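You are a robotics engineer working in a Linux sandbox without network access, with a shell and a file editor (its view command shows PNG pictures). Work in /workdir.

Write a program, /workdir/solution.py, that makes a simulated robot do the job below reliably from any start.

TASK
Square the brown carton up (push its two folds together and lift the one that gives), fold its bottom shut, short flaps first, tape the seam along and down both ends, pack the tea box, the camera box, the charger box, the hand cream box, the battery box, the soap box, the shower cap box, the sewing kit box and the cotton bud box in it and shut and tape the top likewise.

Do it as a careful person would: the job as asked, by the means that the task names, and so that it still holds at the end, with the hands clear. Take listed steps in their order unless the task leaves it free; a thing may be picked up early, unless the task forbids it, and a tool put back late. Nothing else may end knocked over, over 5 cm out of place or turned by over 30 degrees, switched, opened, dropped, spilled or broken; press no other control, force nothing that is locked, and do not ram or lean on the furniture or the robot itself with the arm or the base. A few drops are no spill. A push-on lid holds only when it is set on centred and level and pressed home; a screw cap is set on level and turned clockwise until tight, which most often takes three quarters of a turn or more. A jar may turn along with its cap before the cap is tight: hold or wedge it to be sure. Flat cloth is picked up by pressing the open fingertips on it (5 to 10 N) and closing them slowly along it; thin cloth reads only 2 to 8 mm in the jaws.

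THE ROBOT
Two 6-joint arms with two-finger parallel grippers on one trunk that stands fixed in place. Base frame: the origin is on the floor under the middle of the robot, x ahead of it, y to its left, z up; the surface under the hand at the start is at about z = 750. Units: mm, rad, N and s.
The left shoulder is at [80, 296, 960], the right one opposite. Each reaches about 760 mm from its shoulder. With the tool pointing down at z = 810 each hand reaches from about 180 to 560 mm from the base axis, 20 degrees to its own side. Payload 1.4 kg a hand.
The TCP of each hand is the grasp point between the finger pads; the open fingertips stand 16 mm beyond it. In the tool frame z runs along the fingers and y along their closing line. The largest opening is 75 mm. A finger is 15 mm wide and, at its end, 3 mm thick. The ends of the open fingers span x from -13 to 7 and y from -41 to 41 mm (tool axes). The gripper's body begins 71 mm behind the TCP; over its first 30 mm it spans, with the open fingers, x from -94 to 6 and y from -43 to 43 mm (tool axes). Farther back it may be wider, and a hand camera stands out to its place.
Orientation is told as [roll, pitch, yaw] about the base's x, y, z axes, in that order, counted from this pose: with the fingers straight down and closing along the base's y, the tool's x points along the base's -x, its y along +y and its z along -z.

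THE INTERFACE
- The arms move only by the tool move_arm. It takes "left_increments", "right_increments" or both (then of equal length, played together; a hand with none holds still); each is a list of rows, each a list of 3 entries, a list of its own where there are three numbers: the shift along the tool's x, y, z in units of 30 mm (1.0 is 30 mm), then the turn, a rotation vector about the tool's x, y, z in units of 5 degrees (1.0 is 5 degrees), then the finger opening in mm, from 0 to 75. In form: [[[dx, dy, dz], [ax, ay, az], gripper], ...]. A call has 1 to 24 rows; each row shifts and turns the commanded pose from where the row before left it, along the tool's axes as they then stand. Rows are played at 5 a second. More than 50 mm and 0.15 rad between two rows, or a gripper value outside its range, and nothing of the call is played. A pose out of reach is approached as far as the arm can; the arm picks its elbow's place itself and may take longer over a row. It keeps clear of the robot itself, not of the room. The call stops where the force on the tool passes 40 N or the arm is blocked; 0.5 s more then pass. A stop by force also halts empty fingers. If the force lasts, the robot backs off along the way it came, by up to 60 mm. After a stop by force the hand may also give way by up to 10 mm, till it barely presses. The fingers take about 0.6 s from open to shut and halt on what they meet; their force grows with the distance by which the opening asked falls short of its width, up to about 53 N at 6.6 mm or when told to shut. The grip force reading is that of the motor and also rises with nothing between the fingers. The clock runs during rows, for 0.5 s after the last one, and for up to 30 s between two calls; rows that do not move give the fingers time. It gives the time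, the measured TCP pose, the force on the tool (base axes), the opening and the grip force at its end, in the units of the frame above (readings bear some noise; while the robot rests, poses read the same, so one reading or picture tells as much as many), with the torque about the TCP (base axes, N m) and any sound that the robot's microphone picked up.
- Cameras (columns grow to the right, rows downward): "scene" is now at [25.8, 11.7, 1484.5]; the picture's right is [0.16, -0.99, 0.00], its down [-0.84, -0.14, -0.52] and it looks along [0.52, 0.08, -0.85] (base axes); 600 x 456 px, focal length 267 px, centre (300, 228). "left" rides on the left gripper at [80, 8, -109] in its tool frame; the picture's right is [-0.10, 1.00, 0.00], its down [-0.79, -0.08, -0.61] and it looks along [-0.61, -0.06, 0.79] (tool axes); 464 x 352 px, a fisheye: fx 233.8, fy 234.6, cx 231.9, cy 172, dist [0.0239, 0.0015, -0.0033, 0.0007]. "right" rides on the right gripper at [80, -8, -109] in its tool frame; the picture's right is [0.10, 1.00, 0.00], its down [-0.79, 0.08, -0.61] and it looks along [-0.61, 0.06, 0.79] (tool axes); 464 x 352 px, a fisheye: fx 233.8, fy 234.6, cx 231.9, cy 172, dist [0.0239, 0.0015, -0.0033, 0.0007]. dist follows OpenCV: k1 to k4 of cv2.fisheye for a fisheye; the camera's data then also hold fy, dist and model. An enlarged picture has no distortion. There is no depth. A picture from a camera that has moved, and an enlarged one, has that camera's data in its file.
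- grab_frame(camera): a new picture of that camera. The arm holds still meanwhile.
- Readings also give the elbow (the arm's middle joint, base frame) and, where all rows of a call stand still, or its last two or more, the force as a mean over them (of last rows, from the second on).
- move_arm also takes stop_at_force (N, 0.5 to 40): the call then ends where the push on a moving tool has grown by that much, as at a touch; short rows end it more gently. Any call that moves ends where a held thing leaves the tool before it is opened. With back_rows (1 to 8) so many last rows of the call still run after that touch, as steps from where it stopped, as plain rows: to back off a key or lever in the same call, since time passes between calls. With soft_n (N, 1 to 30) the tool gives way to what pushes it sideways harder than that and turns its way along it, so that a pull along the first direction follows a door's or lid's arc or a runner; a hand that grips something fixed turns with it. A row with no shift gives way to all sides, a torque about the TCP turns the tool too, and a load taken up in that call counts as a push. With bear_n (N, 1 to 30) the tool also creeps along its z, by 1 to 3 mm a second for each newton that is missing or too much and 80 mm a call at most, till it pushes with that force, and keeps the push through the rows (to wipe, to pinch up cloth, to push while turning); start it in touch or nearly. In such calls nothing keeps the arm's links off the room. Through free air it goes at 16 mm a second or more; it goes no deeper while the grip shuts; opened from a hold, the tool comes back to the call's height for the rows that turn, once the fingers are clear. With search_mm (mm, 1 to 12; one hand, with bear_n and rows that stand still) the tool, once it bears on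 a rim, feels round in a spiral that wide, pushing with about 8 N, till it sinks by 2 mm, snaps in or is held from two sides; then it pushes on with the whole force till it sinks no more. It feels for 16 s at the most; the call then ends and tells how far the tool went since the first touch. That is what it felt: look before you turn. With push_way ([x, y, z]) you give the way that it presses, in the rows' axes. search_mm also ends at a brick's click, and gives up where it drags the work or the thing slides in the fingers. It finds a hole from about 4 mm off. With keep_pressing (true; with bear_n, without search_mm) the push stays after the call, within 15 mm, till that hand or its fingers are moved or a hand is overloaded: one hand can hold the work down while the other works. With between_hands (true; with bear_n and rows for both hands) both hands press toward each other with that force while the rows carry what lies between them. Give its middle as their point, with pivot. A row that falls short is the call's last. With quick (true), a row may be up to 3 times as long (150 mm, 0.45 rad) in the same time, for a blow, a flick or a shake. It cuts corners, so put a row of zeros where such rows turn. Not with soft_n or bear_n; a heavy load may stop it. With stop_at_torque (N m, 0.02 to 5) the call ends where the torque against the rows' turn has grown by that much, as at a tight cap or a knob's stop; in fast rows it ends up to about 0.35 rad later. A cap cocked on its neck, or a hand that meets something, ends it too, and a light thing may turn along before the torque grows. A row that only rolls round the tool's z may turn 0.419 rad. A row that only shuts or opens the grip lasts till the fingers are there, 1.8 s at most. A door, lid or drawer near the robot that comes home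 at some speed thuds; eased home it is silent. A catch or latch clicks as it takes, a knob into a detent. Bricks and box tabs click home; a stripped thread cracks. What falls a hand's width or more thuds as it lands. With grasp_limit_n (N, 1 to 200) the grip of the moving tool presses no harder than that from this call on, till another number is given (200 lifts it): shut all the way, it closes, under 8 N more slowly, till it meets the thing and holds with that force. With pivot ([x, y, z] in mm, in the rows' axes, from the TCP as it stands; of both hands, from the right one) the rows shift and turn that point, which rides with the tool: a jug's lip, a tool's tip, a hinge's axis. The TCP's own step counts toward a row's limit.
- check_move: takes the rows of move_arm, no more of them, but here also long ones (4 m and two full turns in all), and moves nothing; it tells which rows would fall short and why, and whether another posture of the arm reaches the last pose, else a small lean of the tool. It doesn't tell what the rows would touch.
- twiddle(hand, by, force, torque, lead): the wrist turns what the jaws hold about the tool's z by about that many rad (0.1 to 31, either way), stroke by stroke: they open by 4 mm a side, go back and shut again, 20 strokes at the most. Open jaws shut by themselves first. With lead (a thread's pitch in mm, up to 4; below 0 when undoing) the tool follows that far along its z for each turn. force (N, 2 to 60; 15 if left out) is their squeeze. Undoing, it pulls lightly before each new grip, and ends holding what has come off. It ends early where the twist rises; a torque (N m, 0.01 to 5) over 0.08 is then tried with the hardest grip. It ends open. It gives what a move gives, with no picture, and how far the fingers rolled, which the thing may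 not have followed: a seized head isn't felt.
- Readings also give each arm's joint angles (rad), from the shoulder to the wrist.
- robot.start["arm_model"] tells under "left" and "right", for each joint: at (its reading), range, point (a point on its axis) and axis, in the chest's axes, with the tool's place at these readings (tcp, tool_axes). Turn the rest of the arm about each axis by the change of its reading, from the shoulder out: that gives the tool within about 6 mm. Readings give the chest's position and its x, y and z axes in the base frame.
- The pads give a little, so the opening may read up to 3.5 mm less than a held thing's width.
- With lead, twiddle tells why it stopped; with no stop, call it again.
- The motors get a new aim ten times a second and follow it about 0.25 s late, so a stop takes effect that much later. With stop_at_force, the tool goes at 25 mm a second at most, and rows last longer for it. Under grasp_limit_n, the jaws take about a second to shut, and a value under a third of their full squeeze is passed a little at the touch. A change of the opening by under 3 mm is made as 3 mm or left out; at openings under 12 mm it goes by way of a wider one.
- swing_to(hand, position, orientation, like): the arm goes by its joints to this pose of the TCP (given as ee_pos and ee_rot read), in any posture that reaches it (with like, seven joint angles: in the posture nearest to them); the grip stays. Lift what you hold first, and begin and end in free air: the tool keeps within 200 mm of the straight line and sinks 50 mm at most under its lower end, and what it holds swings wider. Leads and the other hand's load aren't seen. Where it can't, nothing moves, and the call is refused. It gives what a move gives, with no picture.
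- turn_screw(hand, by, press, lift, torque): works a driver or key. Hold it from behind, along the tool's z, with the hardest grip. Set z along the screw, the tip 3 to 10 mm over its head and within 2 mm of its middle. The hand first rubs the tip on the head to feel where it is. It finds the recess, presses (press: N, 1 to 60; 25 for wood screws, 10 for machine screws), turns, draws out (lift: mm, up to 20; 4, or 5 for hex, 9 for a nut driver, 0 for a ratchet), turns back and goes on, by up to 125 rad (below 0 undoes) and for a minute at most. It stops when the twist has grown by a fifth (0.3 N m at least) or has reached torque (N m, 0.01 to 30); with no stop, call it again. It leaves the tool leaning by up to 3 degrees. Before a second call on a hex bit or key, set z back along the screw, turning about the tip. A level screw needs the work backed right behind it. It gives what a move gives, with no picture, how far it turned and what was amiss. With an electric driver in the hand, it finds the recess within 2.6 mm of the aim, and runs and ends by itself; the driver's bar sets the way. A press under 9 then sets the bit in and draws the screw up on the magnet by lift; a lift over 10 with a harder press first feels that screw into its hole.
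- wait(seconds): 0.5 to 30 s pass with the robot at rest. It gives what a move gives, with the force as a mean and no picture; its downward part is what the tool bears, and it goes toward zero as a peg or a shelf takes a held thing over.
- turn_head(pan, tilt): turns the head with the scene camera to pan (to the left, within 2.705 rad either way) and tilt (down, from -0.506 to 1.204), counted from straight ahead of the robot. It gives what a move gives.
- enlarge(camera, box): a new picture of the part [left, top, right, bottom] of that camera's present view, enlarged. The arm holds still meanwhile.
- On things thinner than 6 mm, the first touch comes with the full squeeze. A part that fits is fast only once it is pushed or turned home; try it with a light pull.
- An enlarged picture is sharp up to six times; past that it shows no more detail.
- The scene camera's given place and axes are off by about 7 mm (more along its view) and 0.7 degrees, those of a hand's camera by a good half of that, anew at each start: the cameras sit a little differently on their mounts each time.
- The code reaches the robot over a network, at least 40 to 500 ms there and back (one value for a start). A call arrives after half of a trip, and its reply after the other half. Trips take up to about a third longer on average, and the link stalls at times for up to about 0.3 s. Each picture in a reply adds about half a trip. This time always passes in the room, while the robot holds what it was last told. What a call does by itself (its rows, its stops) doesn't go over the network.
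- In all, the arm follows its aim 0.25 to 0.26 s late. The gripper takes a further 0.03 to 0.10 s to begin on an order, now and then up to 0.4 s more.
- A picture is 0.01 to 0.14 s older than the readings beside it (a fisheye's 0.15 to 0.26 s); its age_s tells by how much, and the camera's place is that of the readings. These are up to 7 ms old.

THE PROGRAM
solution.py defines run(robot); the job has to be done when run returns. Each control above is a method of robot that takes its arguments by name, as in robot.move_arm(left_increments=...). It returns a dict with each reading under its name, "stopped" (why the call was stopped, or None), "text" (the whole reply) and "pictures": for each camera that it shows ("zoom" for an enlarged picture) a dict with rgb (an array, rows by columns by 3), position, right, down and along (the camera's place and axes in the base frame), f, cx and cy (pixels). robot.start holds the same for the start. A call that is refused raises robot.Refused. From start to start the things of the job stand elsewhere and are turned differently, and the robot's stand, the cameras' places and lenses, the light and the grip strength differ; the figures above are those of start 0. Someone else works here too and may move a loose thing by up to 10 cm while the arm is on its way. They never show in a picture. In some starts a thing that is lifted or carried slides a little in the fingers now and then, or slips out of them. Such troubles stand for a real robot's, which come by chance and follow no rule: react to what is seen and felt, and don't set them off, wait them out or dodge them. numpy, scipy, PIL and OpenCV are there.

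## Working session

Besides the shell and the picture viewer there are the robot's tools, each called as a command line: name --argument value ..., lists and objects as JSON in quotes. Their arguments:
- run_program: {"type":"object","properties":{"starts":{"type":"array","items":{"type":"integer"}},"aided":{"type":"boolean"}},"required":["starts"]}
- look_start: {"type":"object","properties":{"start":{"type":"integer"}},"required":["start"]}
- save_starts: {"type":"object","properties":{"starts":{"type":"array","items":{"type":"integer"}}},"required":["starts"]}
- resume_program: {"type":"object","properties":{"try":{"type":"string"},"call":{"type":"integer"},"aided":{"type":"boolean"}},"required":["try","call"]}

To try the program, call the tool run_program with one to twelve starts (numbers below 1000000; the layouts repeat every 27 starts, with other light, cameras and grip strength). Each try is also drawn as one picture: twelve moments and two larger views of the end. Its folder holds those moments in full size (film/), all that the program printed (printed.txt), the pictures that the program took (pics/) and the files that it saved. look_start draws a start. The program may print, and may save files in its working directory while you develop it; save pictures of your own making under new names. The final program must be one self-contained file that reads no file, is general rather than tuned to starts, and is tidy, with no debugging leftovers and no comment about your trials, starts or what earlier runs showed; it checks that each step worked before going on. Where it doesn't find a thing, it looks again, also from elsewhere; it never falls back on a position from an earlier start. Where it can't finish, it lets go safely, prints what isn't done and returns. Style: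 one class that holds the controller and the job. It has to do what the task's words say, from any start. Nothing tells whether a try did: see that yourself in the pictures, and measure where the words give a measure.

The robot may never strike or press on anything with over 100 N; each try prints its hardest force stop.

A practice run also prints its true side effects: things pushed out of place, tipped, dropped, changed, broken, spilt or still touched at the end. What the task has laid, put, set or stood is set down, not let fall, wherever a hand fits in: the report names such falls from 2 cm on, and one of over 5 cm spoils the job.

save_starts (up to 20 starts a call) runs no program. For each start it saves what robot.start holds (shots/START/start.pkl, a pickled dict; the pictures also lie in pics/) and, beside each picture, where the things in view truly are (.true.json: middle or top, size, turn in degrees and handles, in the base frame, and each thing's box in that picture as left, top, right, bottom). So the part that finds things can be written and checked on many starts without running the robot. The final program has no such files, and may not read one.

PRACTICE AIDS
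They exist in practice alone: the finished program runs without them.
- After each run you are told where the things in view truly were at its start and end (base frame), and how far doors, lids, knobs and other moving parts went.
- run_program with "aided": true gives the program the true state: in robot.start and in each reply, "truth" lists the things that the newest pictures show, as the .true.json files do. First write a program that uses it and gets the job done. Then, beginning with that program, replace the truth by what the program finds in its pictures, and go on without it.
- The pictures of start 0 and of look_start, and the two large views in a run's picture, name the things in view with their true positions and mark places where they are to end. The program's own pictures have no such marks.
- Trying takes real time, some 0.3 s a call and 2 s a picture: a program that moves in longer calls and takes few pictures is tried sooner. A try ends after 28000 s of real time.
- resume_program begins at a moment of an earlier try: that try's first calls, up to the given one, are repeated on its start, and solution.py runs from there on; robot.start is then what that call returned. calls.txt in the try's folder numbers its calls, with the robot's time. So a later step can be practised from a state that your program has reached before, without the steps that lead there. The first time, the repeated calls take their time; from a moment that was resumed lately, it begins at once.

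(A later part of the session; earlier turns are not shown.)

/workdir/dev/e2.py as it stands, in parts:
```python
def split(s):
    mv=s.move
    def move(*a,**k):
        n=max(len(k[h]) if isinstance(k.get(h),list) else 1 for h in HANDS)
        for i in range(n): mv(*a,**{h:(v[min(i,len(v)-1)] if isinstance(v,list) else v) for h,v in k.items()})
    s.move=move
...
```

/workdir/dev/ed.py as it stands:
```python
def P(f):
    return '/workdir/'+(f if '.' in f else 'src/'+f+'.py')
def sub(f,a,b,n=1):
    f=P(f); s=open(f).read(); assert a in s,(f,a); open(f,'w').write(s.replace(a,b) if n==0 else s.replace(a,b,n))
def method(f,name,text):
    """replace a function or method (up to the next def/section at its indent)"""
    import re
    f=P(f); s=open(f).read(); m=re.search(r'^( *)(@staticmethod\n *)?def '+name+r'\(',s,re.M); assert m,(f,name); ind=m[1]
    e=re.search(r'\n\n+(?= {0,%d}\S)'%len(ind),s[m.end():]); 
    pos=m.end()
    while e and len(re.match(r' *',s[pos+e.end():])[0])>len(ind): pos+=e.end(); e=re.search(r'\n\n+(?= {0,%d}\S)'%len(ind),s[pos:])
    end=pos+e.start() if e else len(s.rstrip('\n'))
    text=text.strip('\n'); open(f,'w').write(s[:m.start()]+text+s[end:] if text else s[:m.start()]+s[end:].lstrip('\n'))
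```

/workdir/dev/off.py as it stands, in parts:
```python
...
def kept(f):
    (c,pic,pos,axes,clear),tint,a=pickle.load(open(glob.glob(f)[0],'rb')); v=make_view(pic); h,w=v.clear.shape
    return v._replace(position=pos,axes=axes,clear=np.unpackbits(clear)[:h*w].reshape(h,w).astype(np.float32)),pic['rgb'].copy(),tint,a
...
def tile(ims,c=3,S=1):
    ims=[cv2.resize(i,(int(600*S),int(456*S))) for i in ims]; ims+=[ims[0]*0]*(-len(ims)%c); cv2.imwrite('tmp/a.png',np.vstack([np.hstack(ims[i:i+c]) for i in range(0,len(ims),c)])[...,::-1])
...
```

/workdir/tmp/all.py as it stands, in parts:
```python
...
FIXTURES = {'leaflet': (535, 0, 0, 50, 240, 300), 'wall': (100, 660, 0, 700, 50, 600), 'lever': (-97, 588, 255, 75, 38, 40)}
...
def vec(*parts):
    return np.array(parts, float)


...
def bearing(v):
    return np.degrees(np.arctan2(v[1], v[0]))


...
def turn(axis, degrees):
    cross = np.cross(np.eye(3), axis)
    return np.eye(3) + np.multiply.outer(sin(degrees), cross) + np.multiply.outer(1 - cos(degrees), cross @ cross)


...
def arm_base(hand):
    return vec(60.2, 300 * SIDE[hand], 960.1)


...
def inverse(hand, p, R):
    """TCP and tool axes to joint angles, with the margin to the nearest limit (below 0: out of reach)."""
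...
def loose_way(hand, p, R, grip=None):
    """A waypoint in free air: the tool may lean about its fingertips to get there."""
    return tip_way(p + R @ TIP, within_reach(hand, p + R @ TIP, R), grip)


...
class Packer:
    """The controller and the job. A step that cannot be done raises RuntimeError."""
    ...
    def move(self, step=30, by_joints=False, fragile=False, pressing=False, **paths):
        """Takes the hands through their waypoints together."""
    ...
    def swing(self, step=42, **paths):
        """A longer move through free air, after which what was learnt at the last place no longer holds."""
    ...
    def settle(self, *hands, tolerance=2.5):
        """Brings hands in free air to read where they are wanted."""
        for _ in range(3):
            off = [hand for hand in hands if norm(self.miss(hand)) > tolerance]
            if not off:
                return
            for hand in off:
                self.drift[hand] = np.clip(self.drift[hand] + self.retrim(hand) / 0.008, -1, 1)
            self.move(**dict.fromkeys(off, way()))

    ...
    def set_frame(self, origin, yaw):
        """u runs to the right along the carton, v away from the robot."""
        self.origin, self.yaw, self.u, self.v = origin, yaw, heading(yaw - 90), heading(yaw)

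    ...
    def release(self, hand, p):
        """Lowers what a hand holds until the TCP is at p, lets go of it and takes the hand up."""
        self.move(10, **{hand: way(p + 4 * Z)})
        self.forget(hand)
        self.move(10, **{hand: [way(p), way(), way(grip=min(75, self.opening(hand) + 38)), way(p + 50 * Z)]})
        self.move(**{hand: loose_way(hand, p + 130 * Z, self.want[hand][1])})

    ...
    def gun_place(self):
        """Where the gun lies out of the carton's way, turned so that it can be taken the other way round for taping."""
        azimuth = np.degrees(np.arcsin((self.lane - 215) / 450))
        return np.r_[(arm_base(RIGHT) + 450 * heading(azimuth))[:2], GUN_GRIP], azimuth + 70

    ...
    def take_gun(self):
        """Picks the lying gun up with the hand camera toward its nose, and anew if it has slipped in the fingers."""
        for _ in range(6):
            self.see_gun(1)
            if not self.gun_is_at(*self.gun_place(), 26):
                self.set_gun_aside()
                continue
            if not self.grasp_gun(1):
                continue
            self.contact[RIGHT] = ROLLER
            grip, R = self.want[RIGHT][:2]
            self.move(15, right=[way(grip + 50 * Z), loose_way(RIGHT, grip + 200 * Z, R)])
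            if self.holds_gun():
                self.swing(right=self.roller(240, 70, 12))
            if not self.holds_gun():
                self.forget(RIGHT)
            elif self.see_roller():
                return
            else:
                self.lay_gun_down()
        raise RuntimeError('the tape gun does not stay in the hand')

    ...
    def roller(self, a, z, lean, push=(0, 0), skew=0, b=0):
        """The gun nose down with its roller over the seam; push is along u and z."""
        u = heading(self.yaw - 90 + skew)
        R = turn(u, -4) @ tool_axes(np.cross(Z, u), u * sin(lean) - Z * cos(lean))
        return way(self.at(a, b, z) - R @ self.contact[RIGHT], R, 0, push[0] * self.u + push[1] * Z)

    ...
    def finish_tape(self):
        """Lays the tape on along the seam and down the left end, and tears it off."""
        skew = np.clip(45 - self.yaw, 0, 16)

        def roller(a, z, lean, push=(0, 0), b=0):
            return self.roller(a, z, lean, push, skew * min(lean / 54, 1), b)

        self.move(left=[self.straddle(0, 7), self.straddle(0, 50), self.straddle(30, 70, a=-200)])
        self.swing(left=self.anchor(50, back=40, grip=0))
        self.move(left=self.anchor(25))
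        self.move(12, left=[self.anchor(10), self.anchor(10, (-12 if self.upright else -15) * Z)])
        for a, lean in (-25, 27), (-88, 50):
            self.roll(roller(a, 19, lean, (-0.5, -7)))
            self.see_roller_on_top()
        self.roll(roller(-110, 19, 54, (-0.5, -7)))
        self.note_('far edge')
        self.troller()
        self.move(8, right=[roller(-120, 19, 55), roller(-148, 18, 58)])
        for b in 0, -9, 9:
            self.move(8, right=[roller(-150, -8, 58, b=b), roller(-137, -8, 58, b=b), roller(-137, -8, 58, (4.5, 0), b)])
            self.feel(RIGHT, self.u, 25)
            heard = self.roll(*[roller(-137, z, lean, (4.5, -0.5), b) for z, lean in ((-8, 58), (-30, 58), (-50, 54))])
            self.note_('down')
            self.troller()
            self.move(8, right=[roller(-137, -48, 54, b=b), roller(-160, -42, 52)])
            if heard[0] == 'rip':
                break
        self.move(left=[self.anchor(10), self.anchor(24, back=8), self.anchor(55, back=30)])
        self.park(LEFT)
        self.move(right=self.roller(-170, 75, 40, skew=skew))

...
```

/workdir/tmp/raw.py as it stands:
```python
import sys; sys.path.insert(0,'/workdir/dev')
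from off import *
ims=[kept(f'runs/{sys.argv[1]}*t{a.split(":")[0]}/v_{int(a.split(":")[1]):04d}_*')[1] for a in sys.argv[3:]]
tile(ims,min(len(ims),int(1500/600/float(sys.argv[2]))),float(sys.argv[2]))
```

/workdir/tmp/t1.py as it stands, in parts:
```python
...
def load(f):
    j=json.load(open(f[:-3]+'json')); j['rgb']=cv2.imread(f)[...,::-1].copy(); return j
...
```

```bash
cd /workdir && cat > tmp/lay.py <<'EOF'
import sys,types,pickle,glob
m=types.ModuleType('exp'); sys.modules['exp']=m; exec(open('tmp/all.py').read(),m.__dict__); globals().update({k:v for k,v in m.__dict__.items() if k[:2]!='__'})
np.set_printoptions(precision=0,suppress=True,linewidth=170)
S={}
for k,f in sorted(pickle.load(open('tmp/stock.pkl','rb')).items()):
    s=Packer.__new__(Packer); s.__dict__.update(pickle.load(open(f,'rb'))); S[k]=s
EOF
cat > tmp/t.py <<'EOF'
exec(open('tmp/lay.py').read())
for k,s in S.items():
    g,y=s.gun_place(); com=g+turn(Z,y)@vec(48,18,0); Q=turn(Z,s.table.yaw); l=(com-s.table.centre)@Q; c=s.table.centre@Q
    print(k,'yaw %.0f front %.0f right %.0f lane %.0f'%(s.table.yaw,c[0]-256,c[1]-600,s.lane),g[:2],round(y),'com from front %.0f from right end %.0f'%(l[0]+256,l[1]+600))
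print(FIXTURES)
EOF
python3 tmp/t.py; sed -n '/def on_table/,/^$/p;/def gun_side/,/def see_gun/p;/def release/,/^$/p;/def park/,/^$/p' tmp/all.py
```

```text
0 yaw -0 front 230 right -638 lane -75 [ 404. -590.] 30 com from front 210 from right end 90
1 yaw -1 front 294 right -686 lane -93 [ 388. -608.] 27 com from front 136 from right end 120
2 yaw 1 front 326 right -746 lane -130 [ 349. -645.] 20 com from front 47 from right end 125
3 yaw -1 front 288 right -734 lane -130 [ 349. -645.] 20 com from front 115 from right end 132
5 yaw 0 front 347 right -746 lane -130 [ 349. -645.] 20 com from front 39 from right end 132
6 yaw -1 front 328 right -638 lane -75 [ 404. -590.] 30 com from front 114 from right end 91
7 yaw -0 front 194 right -590 lane -75 [ 404. -590.] 30 com from front 248 from right end 43
8 yaw -1 front 283 right -734 lane -106 [ 375. -621.] 24 com from front 138 from right end 156
9 yaw -0 front 228 right -634 lane -75 [ 404. -590.] 30 com from front 211 from right end 85
10 yaw 1 front 334 right -746 lane -130 [ 349. -645.] 20 com from front 44 from right end 128
11 yaw 1 front 231 right -690 lane -97 [ 384. -612.] 26 com from front 182 from right end 110
12 yaw -1 front 232 right -730 lane -130 [ 349. -645.] 20 com from front 164 from right end 123
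13 yaw 1 front 329 right -746 lane -130 [ 349. -645.] 20 com from front 44 from right end 125
14 yaw -1 front 247 right -634 lane -75 [ 404. -590.] 30 com from front 195 from right end 88
15 yaw -1 front 240 right -626 lane -75 [ 404. -590.] 30 com from front 207 from right end 84
16 yaw 0 front 293 right -646 lane -75 [ 404. -590.] 30 com from front 140 from right end 92
17 yaw 0 front 188 right -694 lane -109 [ 372. -624.] 24 com from front 218 from right end 104
18 yaw 0 front 322 right -734 lane -130 [ 349. -645.] 20 com from front 64 from right end 121
19 yaw -0 front 230 right -694 lane -106 [ 376. -621.] 25 com from front 185 from right end 112
20 yaw -1 front 294 right -634 lane -75 [ 404. -590.] 30 com from front 150 from right end 89
21 yaw 0 front 231 right -634 lane -86 [ 395. -601.] 28 com from front 196 from right end 70
22 yaw -1 front 239 right -734 lane -130 [ 349. -645.] 20 com from front 156 from right end 127
23 yaw 0 front 194 right -686 lane -91 [ 390. -606.] 27 com from front 229 from right end 116
24 yaw -0 front 277 right -594 lane -75 [ 404. -590.] 30 com from front 161 from right end 45
25 yaw -1 front 194 right -582 lane -75 [ 404. -590.] 30 com from front 250 from right end 38
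26 yaw -0 front 335 right -738 lane -130 [ 349. -645.] 20 com from front 55 from right end 127
{'leaflet': (535, 0, 0, 50, 240, 300), 'wall': (100, 660, 0, 700, 50, 600), 'lever': (-97, 588, 255, 75, 38, 40)}
    def on_table(self, ahead, left):
        """A point given from the middle of the table's front edge."""
        return self.table.centre + turn(Z, self.table.yaw) @ vec(ahead - 256, left, 0)

    def park(self, *hands, aside=0):
        """Takes hands up and aside, out of the head camera's view of the work."""
        paths = {}
        for hand in hands or HANDS:
            p = vec(315 - aside / 2, (340 + aside) * SIDE[hand], self.headroom)
            if 'wall' in self.fixtures:
                p[1] -= max(115 - gap(self.fixtures['wall'], p), 0)
            paths[hand] = tip_way(p, tool_axes(heading(SIDE[hand] * 10) * 0.3 - Z, -X))
        self.swing(**paths)

    def release(self, hand, p):
        """Lowers what a hand holds until the TCP is at p, lets go of it and takes the hand up."""
        self.move(10, **{hand: way(p + 4 * Z)})
        self.forget(hand)
        self.move(10, **{hand: [way(p), way(), way(grip=min(75, self.opening(hand) + 38)), way(p + 50 * Z)]})
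        self.move(**{hand: loose_way(hand, p + 130 * Z, self.want[hand][1])})

    def gun_side(self):
        """Whether the right hand reaches the lying gun with its camera on the nose's side (1) or the other (-1)."""
        grip, yaw = self.gun
        return -1 if abs(wrap(yaw - bearing(grip - arm_base(RIGHT)))) < 100 else 1

    def see_gun(self, side=0):
```

```bash
cd /workdir && python3 tmp/raw.py 151 0.8 1020:703 1033:651 1037:317 1037:386 1020:$(grep "tape heard" runs/151_start1020/log.txt | tail -1 | cut -d' ' -f1) 1033:$(grep "tape heard" runs/151_start1033/log.txt | tail -1 | cut -d' ' -f1); for a in "1020 650 703" "1033 598 651" "1037 262 386"; do set -- $a; echo == $1; awk -v a=$2 -v b=$3 '$1+0>=a && $1+0<=b' runs/151_start$1/log.txt | sed 's/l tip=[^o]*op=[0-9.]* //; s/  */ /g' | cut -c1-120; done
```

```text
== 1020
651 gun [ 403. -618.] 25 m=0.55 None
663 roller [ 1.4 5.7 23.5] m=0.92 seen [161.3 23.1 31.2]
667 lays ['snap', 'rip'] snap, rip r tip=[134. 1. -5.] err=[-0. 1. 1.] op=21.8 
669 roller [ 0. 11.3 26. ] m=0.93 seen [93.9 1.7 19. ]
670 lays ['rip', 'rip'] rip, rip r tip=[37. 0. 20.] err=[2. 0. 1.] op=21.8 
675 lays ['rip', 'rip'] rip, rip r tip=[-23. -3. 18.] err=[ 2. -3. -1.] op=21.8 
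676 roller [ 5.3 -1.9 22.9] m=0.92 seen [-14.3 -2.5 19. ]
677 lays ['rip', 'rip', 'rip'] rip, rip, rip r tip=[-84. -6. 15.] err=[ 4. -6. -4.] op=21.8 
678 roller [-3.1 8.9 28.1] m=0.65 seen [-90.1 -2.2 19. ]
679 lays ['rip'] rip r tip=[-108. -4. 17.] err=[ 2. -4. -2.] op=21.8 
682 lays ['nothing'] r tip=[-138. -4. -51.] err=[-1. -4. -1.] op=21.8 
685 lays ['nothing'] r tip=[-137. -13. -52.] err=[-0. -4. -2.] op=21.8 
688 lays ['nothing'] r tip=[-138. 4. -50.] err=[-1. -5. -0.] op=21.8 
702 carton 468 -160 31 90 90 90 81 83 S q=0.83 snap
703 tape heard False covered 1.00
== 1033
598 carton 442 -163 31 90 90 90 86 90 S q=0.93 
601 gun [ 414. -589.] 28 m=0.63 None
612 roller [ 0. 1.9 23.2] m=0.85 seen [162.5 22.3 34.3]
615 lays ['snap', 'rip'] snap, rip r tip=[134. 0. -5.] err=[-0. 0. 1.] op=21.7 
617 roller [-0.3 2.7 25.6] m=0.74 seen [100.3 4.6 19. ]
618 lays ['rip', 'rip'] rip, rip r tip=[38. -0. 20.] err=[ 3. -0. 1.] op=21.7 
623 lays ['rip', 'rip'] rip, rip r tip=[-24. -2. 19.] err=[ 1. -2. 0.] op=21.7 
624 roller [ 5.2 -8.2 24.7] m=0.59 seen [-12.9 1.2 19. ]
625 lays ['rip', 'rip', 'rip'] rip, rip, rip r tip=[-84. -4. 14.] err=[ 4. -4. -5.] op=21.7 
626 roller [ 3. 0.1 18.7] m=0.86 seen [-80.1 -8. 19. ]
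627 lays ['rip'] rip r tip=[-107. -3. 18.] err=[ 3. -3. -1.] op=21.7 
630 lays ['nothing'] r tip=[-138. -1. -48.] err=[-1. -1. 2.] op=21.7 
633 lays ['nothing'] r tip=[-138. -9. -48.] err=[-1. -0. 2.] op=21.7 
636 lays ['nothing'] r tip=[-138. 9. -49.] err=[-1. 0. 1.] op=21.7 
650 carton 442 -161 31 90 90 90 80 83 S q=0.89 snap
651 tape heard False covered 1.00
== 1037
264 gun [ 385. -610.] 27 m=0.61 None
274 roller [ 0. 0. -0.] m=-0.00 seen [164.5 0.5 37.1]
277 roller [ 1.7 6.2 32.5] m=0.73 seen [189.9 33.4 29.9]
281 lays ['rip'] rip r tip=[133. -1. -7.] err=[-1. -1. -1.] op=21.8 
283 roller [ 0.7 10.2 35.4] m=0.79 seen [91.3 0.2 19. ]
284 lays ['rip'] rip r tip=[36. -2. 20.] err=[ 1. -2. 1.] op=21.8 
289 lays ['rip', 'rip'] rip, rip r tip=[-26. -1. 18.] err=[-1. -1. -1.] op=21.8 
290 roller [ 5.5 -1.8 35.4] m=0.72 seen [-17.8 3.3 19. ]
291 lays ['rip', 'rip'] rip, rip r tip=[-86. -1. 16.] err=[ 2. -1. -3.] op=21.8 
292 roller [ 1.2 7. 28.9] m=0.70 seen [-86.3 -4.4 19. ]
293 lays ['nothing'] r tip=[-108. -1. 18.] err=[ 2. -1. -1.] op=21.8 
296 lays ['nothing'] r tip=[-137. -0. -50.] err=[-0. -0. 0.] op=21.8 
299 lays ['nothing'] r tip=[-138. -10. -51.] err=[-1. -1. -1.] op=21.8 
302 lays ['nothing'] r tip=[-138. 8. -51.] err=[-1. -1. -1.] op=21.8 
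316 carton 439 -155 28 88 90 90 84 86 S q=0.86 
317 tape heard False covered 0.81
326 carton 439 -155 28 88 90 90 83 86 S q=0.85 
331 carton 425 -142 28 88 90 90 83 86 S q=0.87 
334 carton 425 -142 28 89 90 90 83 85 S q=0.89 
337 gun [ 400. -618.] 28 m=0.70 None
347 roller [ 1.7 5.2 17.7] m=0.95 seen [159.2 17.9 30.5]
350 lays ['rip'] rip r tip=[134. -3. -9.] err=[-0. -3. -3.] op=21.8 
352 roller [ 0.9 9.1 17. ] m=1.00 seen [96.5 -3.6 19. ]
353 lays ['rip', 'rip'] rip, rip r tip=[39. -2. 20.] err=[ 4. -2. 1.] op=21.8 
358 lays ['rip', 'rip'] rip, rip r tip=[-21. 2. 18.] err=[ 4. 2. -1.] op=21.8 
359 roller [ 4.2 0.1 19.4] m=0.94 seen [-15.7 4.5 19. ]
360 lays ['rip', 'rip', 'rip'] rip, rip, rip r tip=[-85. -1. 17.] err=[ 3. -1. -2.] op=21.8 
361 roller [ 2.6 4.6 15.7] m=0.78 seen [-83.6 -3. 19. ]
362 lays ['rip'] rip r tip=[-105. -0. 19.] err=[ 5. -0. -0.] op=21.8 
365 lays ['nothing'] r tip=[-139. 0. -52.] err=[-2. 0. -2.] op=21.8 
368 lays ['nothing'] r tip=[-138. -10. -52.] err=[-1. -1. -2.] op=21.8 
371 lays ['nothing'] r tip=[-138. 8. -51.] err=[-1. -1. -1.] op=21.8 
385 carton 426 -143 28 88 90 90 82 85 S q=0.85 snap
386 tape heard False covered 1.00
```

View /workdir/tmp/a.png

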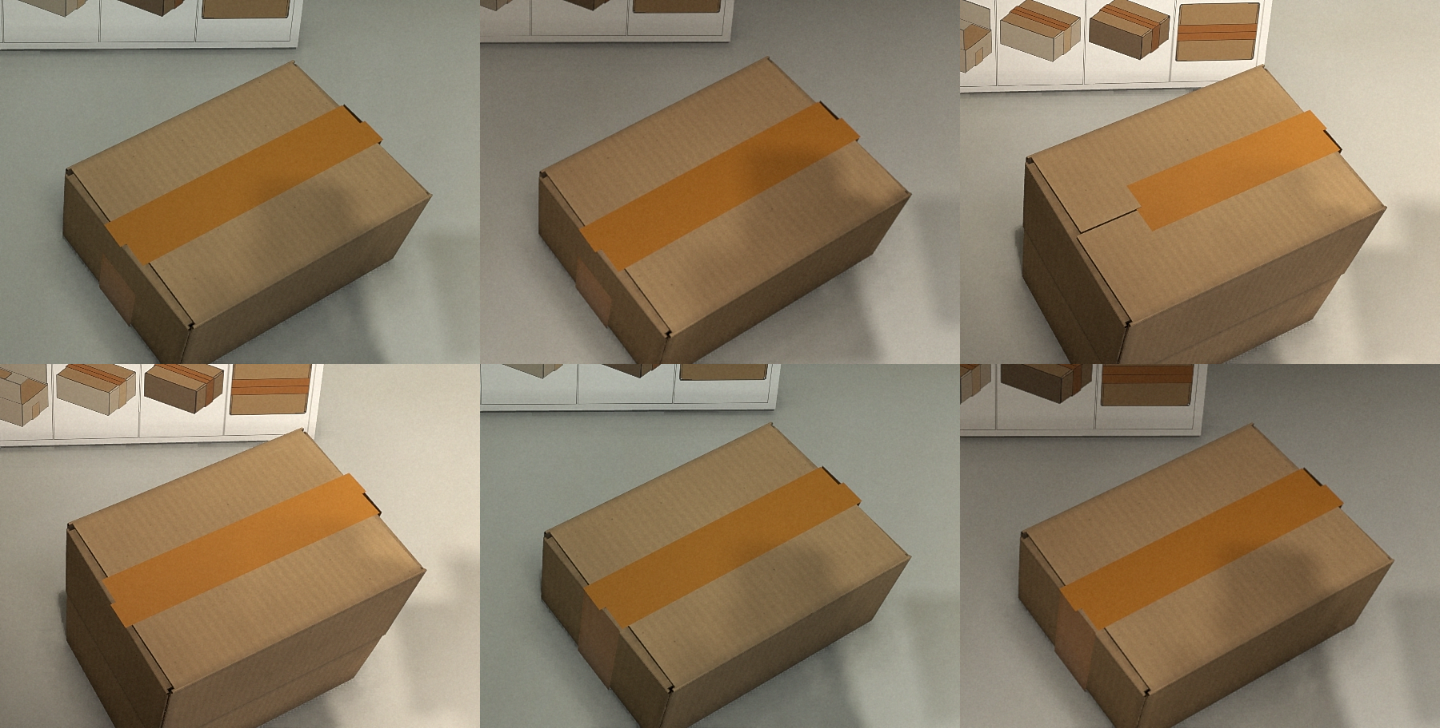

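```bash
cd /workdir && cat > tmp/t.py <<'EOF'
exec(open('tmp/lay.py').read())
import re
rows=[]
for f in sorted(glob.glob('runs/135_*/log.txt')+glob.glob('runs/151_*/log.txt')):
    z=None; tries=0; ok=0; miss=0
    for l in open(f):
        m=re.search(r'roller \[\s*(\S+)\s+(\S+)\s+(\S+)\s*\] m=(\S+) seen \[\s*1[5-9]\d',l)
        if m and float(m[4])>.55: z=float(m[3])
        m=re.search(r"lays \['(\w+)'.*r tip=\[\s*(-?\d+)",l)
        if m and int(m[2])<-130: tries+=1; ok=m[1]=='rip'
        elif m and m[1]=='nothing': miss+=1
        m=re.search(r'carton -?\d+ -?\d+ (\d+)',l)
        if m: yaw=int(m[1])
        if 'tape heard' in l: rows.append((round(np.clip(45-yaw,0,16)+z/190*57*.85,1),z,yaw,tries,int(ok),miss)); tries=miss=0
print(*['%s:z%d,y%d,%d%s%s'%(a,z,y,t,'' if o else 'X','m'*m) for a,z,y,t,o,m in sorted(rows)]); print(ROLLER)
s=S[11]; s.contact[RIGHT]=ROLLER+vec(0,0,15); np.set_printoptions(precision=2)
for c,y in ((vec(430,-150,932.6),28),(vec(455,-162,848.6),31)):
    s.set_frame(c,y)
    for sk in 16,10,5,0:
        q,m=inverse(RIGHT,*s.roller(-150,-8,58,skew=sk)[:2]); print(sk,q,round(float(m),2),round(float(inverse(RIGHT,*s.roller(-160,-42,52,skew=sk)[:2])[1]),2))
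EOF
python3 tmp/t.py
```

```text
11.4:z1,y34,1m 12.0:z0,y33,1 12.7:z-8,y30,1 12.8:z-12,y28,1 13.3:z5,y33,1 13.5:z-9,y28,1 13.7:z10,y34,1 13.9:z-4,y30,1 13.9:z0,y31,1 14.0:z-7,y27,1 14.4:z1,y31,1 14.8:z10,y33,1 14.8:z14,y34,1 15.0:z-4,y29,1 15.1:z12,y33,1 15.4:z1,y30,1 15.5:z2,y30,1 15.7:z-1,y29,1 15.7:z2,y30,1 15.7:z2,y30,1 16.1:z8,y31,1 16.2:z0,y29,1 16.2:z12,y32,1 16.4:z9,y31,1 16.4:z9,y31,1 16.6:z2,y27,1 16.8:z11,y31,1 17.0:z11,y31,1 17.1:z4,y28,1 17.2:z8,y30,1 17.2:z12,y31,1 17.3:z16,y32,1 17.4:z9,y30,1 17.6:z10,y30,1 17.6:z17,y32,1 17.7:z6,y28,1 17.7:z22,y33,1 18.2:z8,y29,1 18.5:z17,y31,1 18.8:z15,y30,1 19.6:z14,y29,1 19.9:z23,y31,3X 20.0:z23,y31,3X 20.5:z17,y28,3X 20.7:z26,y31,1 21.2:z24,y30,1 24.3:z32,y28,3Xm
[187.  33.   0.]
16 [ 1.39 -0.05  2.4  -0.7   2.19 -0.96] 0.65 0.61
10 [ 1.4   0.05  2.3  -0.69  2.3  -0.95] 0.75 0.71
5 [ 1.4   0.13  2.21 -0.67  2.39 -0.94] 0.72 0.73
0 [ 1.39  0.2   2.12 -0.64  2.47 -0.92] 0.64 0.65
16 [ 1.31  0.16  2.65 -1.16  2.06 -0.98] 0.38 0.28
10 [ 1.33  0.23  2.54 -1.12  2.18 -0.96] 0.42 0.33
5 [ 1.33  0.29  2.45 -1.08  2.27 -0.95] 0.45 0.37
0 [ 1.34  0.35  2.36 -1.04  2.36 -0.94] 0.5 0.42
```

```bash
cd /workdir && cat > tmp/p12.py <<'EOF'
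import sys; sys.path.insert(0,'dev')
from ed import *
sub('d_job','''        skew = np.clip(45 - self.yaw, 0, 16)

        def roller(a, z, lean, push=(0, 0), b=0):
            return self.roller(a, z, lean, push, skew * min(lean / 54, 1), b)
''','''        skew = np.clip(45 - self.yaw, 0, min(16, 17 - self.contact[RIGHT][2] / 5))

        def roller(a, z, lean, push=(0, 0)):
            return self.roller(a, z, lean, push, skew * min(lean / 54, 1))
''')
sub('d_job','''        for b in 0, -9, 9:
            self.move(8, right=[roller(-150, -8, 58, b=b), roller(-137, -8, 58, b=b), roller(-137, -8, 58, (4.5, 0), b)])
''','''        for _ in range(3):
            self.move(8, right=[roller(-150, -8, 58), roller(-137, -8, 58), roller(-137, -8, 58, (4.5, 0))])
''')
sub('d_job','(4.5, -0.5), b) for z','(4.5, -0.5)) for z')
sub('d_job','roller(-137, -48, 54, b=b)','roller(-137, -48, 54)')
sub('d_job','''            if heard[0] == 'rip':
                break
''','''            if heard[0] == 'rip':
                break
            skew -= 3
''')
sub('d_job','''            grip, R = self.want[RIGHT][:2]
            self.move(15, right=[way(grip + 50 * Z), loose_way(RIGHT, grip + 200 * Z, R)])
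''','''            self.move(15, right=self.gun_path())
''')
method('d_job','lay_gun_down','''    def gun_path(self):
        """The gun's way up from where it was taken, and in from the table's edges."""
        (grip, R), base = self.taken[RIGHT], arm_base(RIGHT)
        Q = turn(Z, -28 - bearing(grip - base))
        inner = base + Q @ (grip - base)
        return [way(grip + 28 * Z, R), way(inner + 70 * Z, Q @ R), loose_way(RIGHT, inner + 200 * Z, Q @ R)]

    def lay_gun_down(self):
        *low, high = self.gun_path()
        self.swing(right=[self.roller(240, 150 if self.upright else 80, 12), high])
        self.move(right=low[::-1])
        self.release(RIGHT, self.taken[RIGHT][0])
''')
EOF
python3 tmp/p12.py; awk '$1+0>=385 && $1+0<=600 || /TROUBLE/' runs/151_start1035/log.txt | cut -c1-140 | head -50; sed -n '/def put_in/,/def pack/p' src/f_pack.py
```

```text
393 hand  l grasp c=6 pitch=87 at=[484. 463. 768.] d=[-2. -2.  1.],-1 sc=1.6 None
400 carton 406 -25 0 90 -35 -36 3 -2 S q=0.87 
TROUBLE 419 pack:2147 put_in:2125
432 carton 406 -25 0 90 -35 -35 3 -2 S q=0.88 
438 carton 405 -25 0 90 -36 -35 3 -3 S q=0.87 
441 hand  l grasp c=5 pitch=89 at=[482. 461. 768.] d=[20. 11.  3.],0 sc=1.6 None
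444 hand  l grasp c=12 pitch=83 at=[502. 472. 768.] d=[ 0. -1.  2.],0 sc=1.6 None
452 carton 406 -25 0 90 -35 -36 3 -2 S q=0.86 
TROUBLE 471 pack:2147 put_in:2125
485 carton 403 -26 1 90 -36 -34 4 -4 S q=0.89 
491 carton 403 -26 1 90 -36 -34 5 -4 S q=0.87 
494 hand  l grasp c=12 pitch=83 at=[502. 471. 768.] d=[14. 12.  3.],-0 sc=1.6 None
504 carton 403 -26 1 90 -36 -34 5 -5 S q=0.86 
524 batte l grasp c=0 pitch=89 at=[353. 445. 764.] d=[-1.  0. -3.],-0 sc=2.3 None
533 carton 404 -25 0 90 -35 -35 2 -2 S q=0.86 
546 soap l grasp c=5 pitch=66 at=[409. 248. 762.] d=[-1. -1. -2.],-1 sc=1.2 None
561 soap l grasp c=2 pitch=89 at=[482. 460. 762.] d=[-2. -1.  1.],0 sc=1.4 None
570 carton 404 -26 1 90 -36 -34 3 -2 S q=0.85 
TROUBLE 588 pack:2147 put_in:2125
    def put_in(self, grasp):
        """Sets a lifted box in its slot, or a little beside it if it does not go down there."""
        self.see_open()
        (p, R), path = self.want[LEFT][:2], self.way_in(grasp)
        self.swing(30, left=[loose_way(LEFT, np.r_[(p + 0.2 * (path[0][0] - p))[:2], 980], R), path[0]])
        if self.lost(grasp):
            return
        self.move(20, left=path[1])
        for aside in 0, -7, 7, -14:
            path = self.way_in(grasp, aside)
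            self.move(20, left=path[2])
            self.settle(LEFT, tolerance=4)
            self.move(12, left=path[3])
            if norm(self.miss(LEFT)) < 10:
                self.retrim(LEFT)
            self.move(8, left=path[4])
            self.brief()
            if -self.miss(LEFT)[2] < 13:
                break
        else:
            raise RuntimeError(f'the {grasp.name} box does not go down in the carton')
        self.forget(LEFT)
        self.stacks[SLOTS[grasp.name]] += 2 * self.boxes.pop(grasp.name).half[2]
        self.move(left=way(grip=grasp.width + 8))
        self.move(15, left=path[3:1:-1])
        self.move(left=path[1::-1])
        self.swing(left=loose_way(LEFT, vec(390, 270, 985), R))
        self.report_packed()

    def pack(self):
```

```bash
cd /workdir && sed -n 72,125p runs/151_start1035/log.txt | grep -v "carton\|Trouble" | sed 's/  */ /g' | cut -c1-110; echo; grep -A3 "batte l grasp" runs/151_start1039/log.txt | tail -5 | sed 's/  */ /g'; sed -n '1,/def put_in/p' src/f_pack.py; grep -n "^SLOTS" -A4 src/a_head.py; grep -n "^BOXES" -A10 src/a_head.py
```

```text
393 hand l grasp c=6 pitch=87 at=[484. 463. 768.] d=[-2. -2. 1.],-1 sc=1.6 None
l tip=[-40. -38. -44.] err=[-5. 3. 24.] op=35.0 
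l tip=[-37. -30. -48.] err=[-2. 3. 20.] op=35.0 
l tip=[-39. -44. -51.] err=[-4. 4. 16.] op=35.0 
l tip=[-33. -24. -42.] err=[ 2. 3. 25.] op=34.9 
TROUBLE 419 pack:2147 put_in:2125
441 hand l grasp c=5 pitch=89 at=[482. 461. 768.] d=[20. 11. 3.],0 sc=1.6 None
444 hand l grasp c=12 pitch=83 at=[502. 472. 768.] d=[ 0. -1. 2.],0 sc=1.6 None
l tip=[-42. -36. -45.] err=[-7. 3. 21.] op=35.2 
l tip=[-41. -30. -49.] err=[-6. 2. 18.] op=35.3 
l tip=[-38. -43. -51.] err=[-3. 3. 16.] op=35.0 
l tip=[-33. -21. -42.] err=[ 2. 4. 24.] op=35.0 
TROUBLE 471 pack:2147 put_in:2125
494 hand l grasp c=12 pitch=83 at=[502. 471. 768.] d=[14. 12. 3.],-0 sc=1.6 None
 err pick [1. 0. 4.] op 58.2
l tip=[-41. -37. -47.] err=[-7. 3. 17.] op=35.2 
l tip=[-42. -32. -48.] err=[-9. 2. 16.] op=35.2 
l tip=[-40. -46. -51.] err=[-7. 1. 13.] op=35.0 
524 batte l grasp c=0 pitch=89 at=[353. 445. 764.] d=[-1. 0. -3.],-0 sc=2.3 None
l tip=[-40. 32. -33.] err=[-0. 0. 3.] op=44.8 
546 soap l grasp c=5 pitch=66 at=[409. 248. 762.] d=[-1. -1. -2.],-1 sc=1.2 None
 err put [1. 1. 4.] op 43.7
561 soap l grasp c=2 pitch=89 at=[482. 460. 762.] d=[-2. -1. 1.],0 sc=1.4 None
 err pick [4. 1. 5.] op 65.8
 err pick [-1. -1. -6.] op 43.7
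l tip=[-37. -37. -26.] err=[ 2. 6. 24.] op=43.7 
l tip=[-37. -32. -27.] err=[ 1. 4. 22.] op=43.7 
l tip=[-39. -47. -26.] err=[-0. 3. 23.] op=43.7 
l tip=[-35. -26. -30.] err=[ 3. 3. 19.] op=43.7 
TROUBLE 588 pack:2147 put_in:2125
610 soap l grasp c=6 pitch=87 at=[485. 465. 762.] d=[-4. -2. -1.],-1 sc=1.4 None
 err pick [-2. -1. -4.] op 43.8
l tip=[-36. -43. -48.] err=[ 2. 1. -0.] op=43.8 
631 showe l grasp c=0 pitch=80 at=[499. 254. 762.] d=[ 0. -0. -3.],0 sc=1.8 None
l tip=[ 31. 39. -35.] err=[3. 2. 5.] op=41.3 
651 sewin l grasp c=2 pitch=80 at=[574. 311. 760.] d=[1. 1. 1.],0 sc=2.4 None
l tip=[ 30. -38. -49.] err=[1. 1. 2.] op=39.0 

 err put [3. 0. 3.] op 44.8
559 batte l grasp c=1 pitch=89 at=[386. 373. 764.] d=[ 3. 1. -4.],0 sc=2.4 None
566 carton 412 -55 0 90 -34 -36 -1 -2 S q=0.89 
l tip=[-39. 36. -35.] err=[-0. 3. 4.] op=44.8 
581 soap l grasp c=8 pitch=89 at=[398. 227. 762.] d=[-2. 2. -2.],0 sc=1.5 None

    # ---------------------------------------------------------------- packing

    @staticmethod
    def packing_hold(name):
        """The hand's pitch and its offset on the box that keep it clear of the carton's ends."""
        return (80, -9) if SLOTS[name][0] > 0 else (91, 11)

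    def packing_options(self, name, *flatter):
        """The side across which a box is taken for packing, and the ways to do so."""
        half, (pitch, offset) = self.boxes[name].half, self.packing_hold(name)
        return half[:2].argmin(), grid((0, 180), (0,), pitch - vec(*flatter), (offset,), (min(20 if SLOTS[name][1] > 0 else 17, 2 * half[2] - 4),))

    def packing_grasp(self, name):
        across, options = self.packing_options(name, 0, 4, 8)
        return self.best_of(LEFT, name, across, options, 1.5 * (options[0, 2] - options[:, 2]))

    def way_in(self, grasp, aside=0):
        """The path of a grasped box between the long flaps down to its slot, where it leans away from the wall."""
        box, (a, b) = self.boxes[grasp.name], SLOTS[grasp.name]
        level = turn(Z, self.yaw - 90 - bearing(grasp.R[:, 2] - grasp.R[:, 0]))
        tilt = self.packing_hold(grasp.name)[0] - np.degrees(np.arctan2(-grasp.R[2, 2], -grasp.R[2, 0]))
        lean = turn(self.u, 14 if b > 0 else -11) @ turn(self.v, tilt)
        edge = np.sign(b) * grasp.width / 2 * self.v
        floor = FLOOR + self.stacks[a, b] + box.half.max() * abs(sin(tilt)) - self.origin[2]
        R = lean @ level @ grasp.R
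        tip = self.at(a, b + aside * np.sign(b), floor) - edge + lean @ (level @ (grasp.p - box.centre) + box.half[2] * Z + edge) + R @ TIP
        a, b = (tip - self.origin) @ np.c_[self.u, self.v]
        points = self.at(-170, 0, 135), self.at(a - 50, 0.3 * b, 85), self.at(a - 4, 0.7 * b, 30), tip + 22 * Z - 0.08 * b * self.v
        return [tip_way(point, within_reach(LEFT, point, R, (2, 1, 3), 0.03)) for point in points] + [tip_way(tip, R)]

    def way_to_pack(self, name):
        """The cheaper of packing a box as it lies and of first setting it elsewhere.

        Gives the cost, the grasp, the places to choose from if any, and where it is taken for packing."""
        direct = self.packing_grasp(name)
        plan = direct.cost + 2 * max(direct.cost - 18, 0) + 10 * self.tried[name], direct, None, direct.p
        if plan[0] < 20:
            return plan
        grasp, (spots, dislike) = self.best_grasp(LEFT, name), self.free_spots(name)
        places = spots, dislike + np.maximum(norm((spots - arm_base(LEFT))[:, :2]) - 530, 0), 400
        cost, centre, _ = self.best_place(grasp, *places)
        cost += 20 + grasp.cost + 10 * self.tried[LEFT, name, grasp.width]
        return plan if plan[0] < cost else (cost, grasp, places, centre)

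    def next_packing(self, name):
        """The grasp for the next move toward packing a box, with the places for it unless it goes into the carton."""
        best = self.way_to_pack(name)[:3]
        for other, box in self.boxes.items():
            grasp = self.best_grasp(LEFT, other)
            effort = 22 + grasp.cost + 15 * self.tried[LEFT, other, grasp.width]
            if other != name and effort < best[0]:
                self.boxes[other] = box._replace(centre=ZERO)
                cost, _, _, needed = self.way_to_pack(name)
                self.boxes[other] = box
                if effort + cost < best[0]:
                    spots, dislike = self.free_spots(other)
                    places = spots, dislike + sum(0.6 * np.maximum(125 - norm(spots - p), 0) for p in (needed, self.boxes[name].centre))
                    best = min(best, (effort + cost + self.best_place(grasp, *places)[0], grasp, places), key=lambda plan: plan[0])
        if best[0] > 500:
            raise RuntimeError(f'cannot get at the {name} box')
        return best[1:]

    def see_open(self):
        self.see_standing(self.folds, 3)
        self.fixtures['carton'] = OPEN_CARTON._replace(centre=self.at(-25, 0, TABLE - self.origin[2]), yaw=self.yaw)

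    def put_in(self, grasp):
42:SLOTS = {'tea': (-49, 34), 'camera': (37, 38), 'charger': (37, -41), 'hand cream': (-48, -44), 'battery': (-49, 34),
43-         'soap': (-48, -44), 'shower cap': (37, 38), 'sewing kit': (37, -41), 'cotton bud': (37, -41)}
44-
45-# Tints against the table's: the logarithms of red over green, blue over green, and green.
46-TINTS = {'tea': (0.07, -1.1, 0.25), 'camera': (-0.03, 0.08, -0.95), 'charger': (-0.02, 0.07, 0.41),
37:BOXES = {'tea': (66, 62, 46), 'camera': (66, 50, 45), 'charger': (64, 48, 34), 'hand cream': (68, 36, 36),
38-         'battery': (60, 45, 28), 'soap': (62, 44, 24), 'shower cap': (56, 42, 24), 'sewing kit': (60, 40, 20),
39-         'cotton bud': (68, 40, 22)}
40-
41-# Where each box goes, along and across the carton; those with the same place are stacked.
42-SLOTS = {'tea': (-49, 34), 'camera': (37, 38), 'charger': (37, -41), 'hand cream': (-48, -44), 'battery': (-49, 34),
43-         'soap': (-48, -44), 'shower cap': (37, 38), 'sewing kit': (37, -41), 'cotton bud': (37, -41)}
44-
45-# Tints against the table's: the logarithms of red over green, blue over green, and green.
46-TINTS = {'tea': (0.07, -1.1, 0.25), 'camera': (-0.03, 0.08, -0.95), 'charger': (-0.02, 0.07, 0.41),
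47-         'hand cream': (0.25, 0.06, 0.07), 'battery': (-0.44, 0.59, -0.44), 'soap': (0.03, -0.07, 0.33),
```

```bash
cd /workdir && grep " carton " runs/151_start1039/log.txt | awk '$1>440 && $1<720' | cut -c1-50 | tr '\n' ';'; grep -B1 -A0 "^l tip" runs/151_start1035/log.txt | grep "^l tip" | head -3;  grep "^l tip" runs/151_start1039/log.txt; cat > tmp/crop.py <<'EOF'
import sys; sys.path.insert(0,'/workdir/dev')
from off import *
x0,y0,x1,y1=map(int,sys.argv[3].split(','))
ims=[kept(f'runs/{sys.argv[1]}*t{a.split(":")[0]}/v_{int(a.split(":")[1]):04d}_*')[1][y0:y1,x0:x1] for a in sys.argv[4:]]
ims=[(255*(i/255.)**.7).astype(np.uint8) for i in ims]
tile(ims,min(len(ims),int(1500/600/float(sys.argv[2]))),float(sys.argv[2]))
EOF
python3 tmp/crop.py 151 0.8 130,100,470,360 1035:400 1035:533 1035:570 1039:566 $(grep " carton " runs/151_start1039/log.txt | awk '$1>566 && $1<720{print "1039:"$1}' | head -2)
```

```text
450 carton 405 -24 0 90 -34 -36 1 -1 S q=0.90 ;487 carton 412 -55 -1 90 -34 -36 1 -1 S q=0.90 ;509 carton 412 -55 0 90 -34 -36 -1 -1 S q=0.88 ;531 carton 411 -55 0 90 -34 -36 -1 -2 S q=0.88 ;566 carton 412 -55 0 90 -34 -36 -1 -2 S q=0.89 ;588 carton 413 -54 -1 90 -34 -36 -1 -2 S q=0.90 ;629 carton 412 -55 -1 90 -34 -36 -1 -2 S q=0.90 ;651 carton 412 -55 -1 90 -34 -36 -1 -2 S q=0.88 ;688 carton 412 -55 0 90 -34 -36 -1 -2 S q=0.88 ;704 carton 412 -54 0 90 -34 -36 1 -2 S q=0.88 ;712 carton 409 -53 1 90 -34 -36 -3 -2 S q=0.91 ;719 carton 510 -143 7 90 0 0 1 -5 S q=0.93 ;l tip=[-39.  30. -61.] err=[0. 2. 3.] op=60.8 
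l tip=[ 26.  33. -60.] err=[-1. -0.  4.] op=49.1 
l tip=[ 33. -35. -65.] err=[0. 1. 3.] op=47.4 
l tip=[-40.  27. -59.] err=[-1. -1.  4.] op=60.4 
l tip=[ 30.  32. -58.] err=[-1. -0.  5.] op=49.1 
l tip=[ 30. -36. -66.] err=[1. 1. 4.] op=47.0 
l tip=[-37. -40. -69.] err=[0. 1. 3.] op=34.7 
l tip=[-39.  36. -35.] err=[-0.  3.  4.] op=44.8 
l tip=[-37. -43. -47.] err=[-0.  1.  2.] op=43.9 
l tip=[ 29.  38. -40.] err=[-1. -2.  2.] op=40.9 
l tip=[ 32. -38. -52.] err=[2. 3. 4.] op=39.4 
l tip=[ 33. -34. -31.] err=[4. 4. 3.] op=39.2 
```

View /workdir/tmp/a.png

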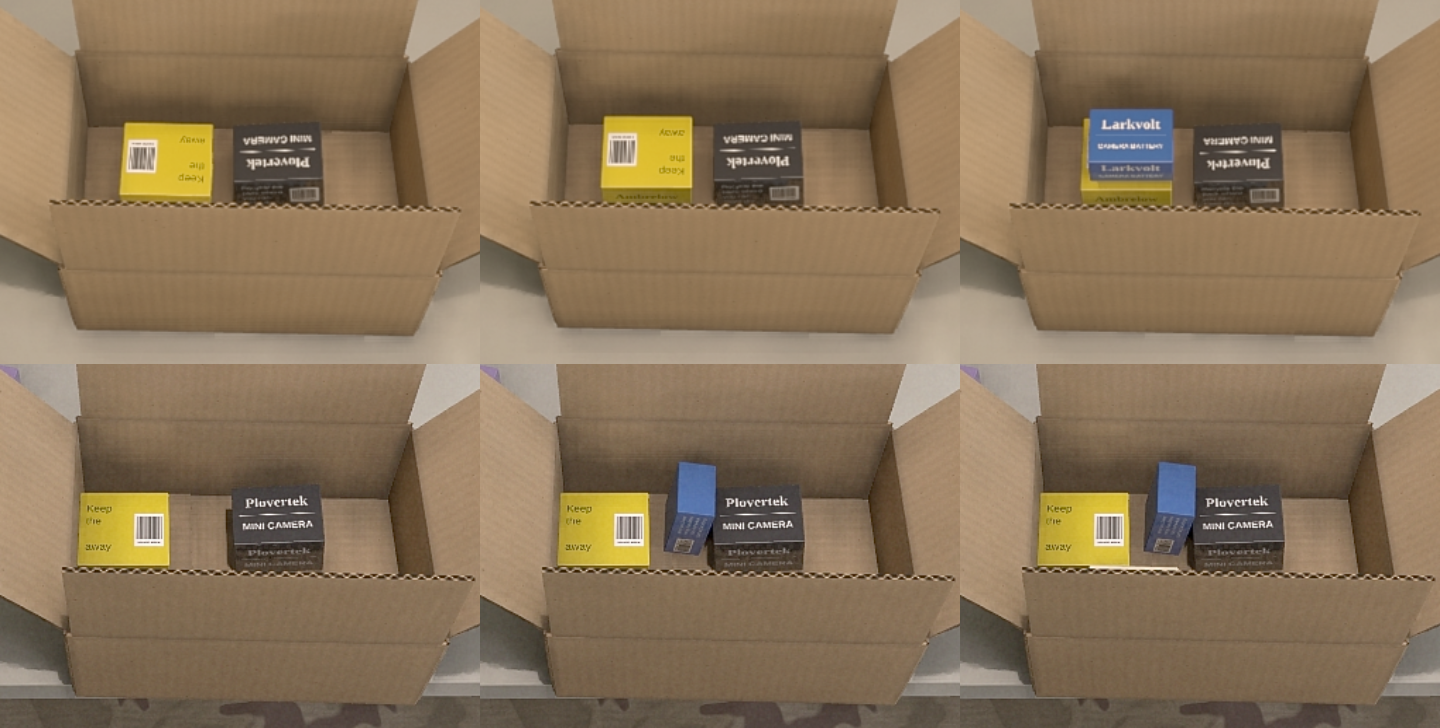

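```bash
cd /workdir && awk '/splayed/{p=1} p&&n++<9' runs/151_start1039/log.txt | sed 's/  */ /g' | cut -c1-110; for f in runs/135_*/log.txt runs/151_*/log.txt; do awk -v f=${f#runs/} '/splayed/{p=1} /packed/{p=0} p&&/ carton /{if(k&&((x-$3)^2+(y-$4)^2>36||(w-$5)^2>9))print f,k,name,$3-x,$4-y,$5-w; x=$3;y=$4;w=$5;k++; name=cur} p&&/ l grasp/{cur=$0; sub(/ d=.*/,"",cur)}' $f; done; sed -n '/    def pick(/,/^$/p;/    def lost(/,/^$/p' src/e_boxes.py; sed -n '/def pack(/,$p' src/f_pack.py; grep -n OPEN_CARTON src/a_head.py
```

```text
--ck 434 splayed t 733.2
440 carton 405 -24 0 90 -34 -36 1 -1 S q=0.88 
443 tea l grasp c=5 pitch=89 at=[389. 353. 773.] d=[-1. 4. -3.],-0 sc=2.6 None
450 carton 405 -24 0 90 -34 -36 1 -1 S q=0.90 
l tip=[-40. 27. -59.] err=[-1. -1. 4.] op=60.4 
465 camer l grasp c=15 pitch=75 at=[518. 259. 772.] d=[-1. 4. -4.],0 sc=1.7 None
479 camer l grasp c=0 pitch=80 at=[562. 293. 772.] d=[ 4. 4. -2.],1 sc=1.6 None
 err pick [2. 1. 5.] op 72.0
487 carton 412 -55 -1 90 -34 -36 1 -1 S q=0.90 
135_start1017/log.txt 2 448 tea l grasp c=9 pitch=89 at=[578. 165. 773.] -20 12 1
151_start1039/log.txt 2 443 tea l grasp c=5 pitch=89 at=[389. 353. 773.] 7 -31 -1
    def lost(self, grasp):
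        """Whether a carried box has slipped out; it is then looked for."""
        if self.holds(grasp):
            return False
        self.forget(grasp.hand)
        self.move(**{grasp.hand: way(grip=grasp.opening)})
        self.find_again(grasp.name)
        return True

    def pick(self, grasp):
        """Grasps a box and lifts it. Gives the grasp as it was made, or None."""
        hand = grasp.hand
        self.move(**{hand: way(grasp.p + 52 * Z, grasp.R)})
        self.settle(hand, tolerance=4)
        self.lower(hand, grasp.p, 40, 30)
        self.brief(hand)
        if 4 < -self.miss(hand)[2] < 12:
            self.retrim(hand)
            self.move(**{hand: way()})
        if -self.miss(hand)[2] < 7:
            self.move(**{hand: way(grip=0)})
            self.brief(hand)
            made = grasp._replace(p=self.pose(hand)[0])
            if self.holds(grasp):
                self.move(15, **{hand: way(grasp.p + LIFT * Z)})
                if self.holds(grasp):
                    self.taken[hand] = made.p, made.R
                    return made
        return self.move(**{hand: [way(grip=75), way(grasp.p + LIFT * Z)]})

    def pack(self):
        self.limit_grip(LEFT, 12)
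        self.find_again()
        self.see_open()
        for name in list(self.boxes):
            self.tried.clear()
            for _ in range(10):
                grasp, places = self.next_packing(name)
                if places:
                    self.shift_box(grasp, *places)
                elif grasp := self.aim(grasp):
                    self.tried[name] += 1
                    if grasp := self.pick(grasp):
                        self.put_in(grasp)
                if name not in self.boxes:
                    break
            else:
                raise RuntimeError(f'cannot pack the {name} box')
        self.limit_grip(LEFT, 200)
        self.park()
        self.see_open()
62:OPEN_CARTON = Block(PACKING_PLACE[0] + 25 * Y, PACKING_PLACE[1], np.array([94, 153, 195]))
```

```bash
cd /workdir && cat > tmp/t.py <<'EOF'
import re,glob,sys
for f in sorted(sum([glob.glob(f'runs/{r}_*/log.txt') for r in sys.argv[1:]],[])):
    p=0; o=''
    for l in open(f):
        if 'splayed' in l: p=1
        if ' packed t' in l: p=0
        m=re.match(r'\d+ (\w+) +l grasp',l)
        if m: n=m[1][:3]
        m=re.match(r'l tip=.*err=\[(.*)\]',l)
        if p and m:
            e=[round(float(x)) for x in m[1].split()]
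            if e[2]>6 or abs(e[1])>5: o+=' %s%s'%(n,str(e).replace(' ',''))
    if o: print(f[5:18],o)
EOF
cp tmp/t.py tmp/pk.py; python3 tmp/t.py 134 135 151
```

```text
135_start1019  cha[-1,-1,7]
135_start1021  sew[3,3,7]
151_start1013  cha[0,3,8]
151_start1033  cam[0,3,8] sho[-1,-1,8]
151_start1035  han[-5,3,24] han[-2,3,20] han[-4,4,16] han[2,3,25] han[-7,3,21] han[-6,2,18] han[-3,3,16] han[2,4,24] han[-7,3,17] han[-9,2,16] han[-7,1,13] soa[2,6,24] soa[1,4,22] soa[0,3,23] soa[3,3,19]
151_start1037  cam[-1,0,7]
```

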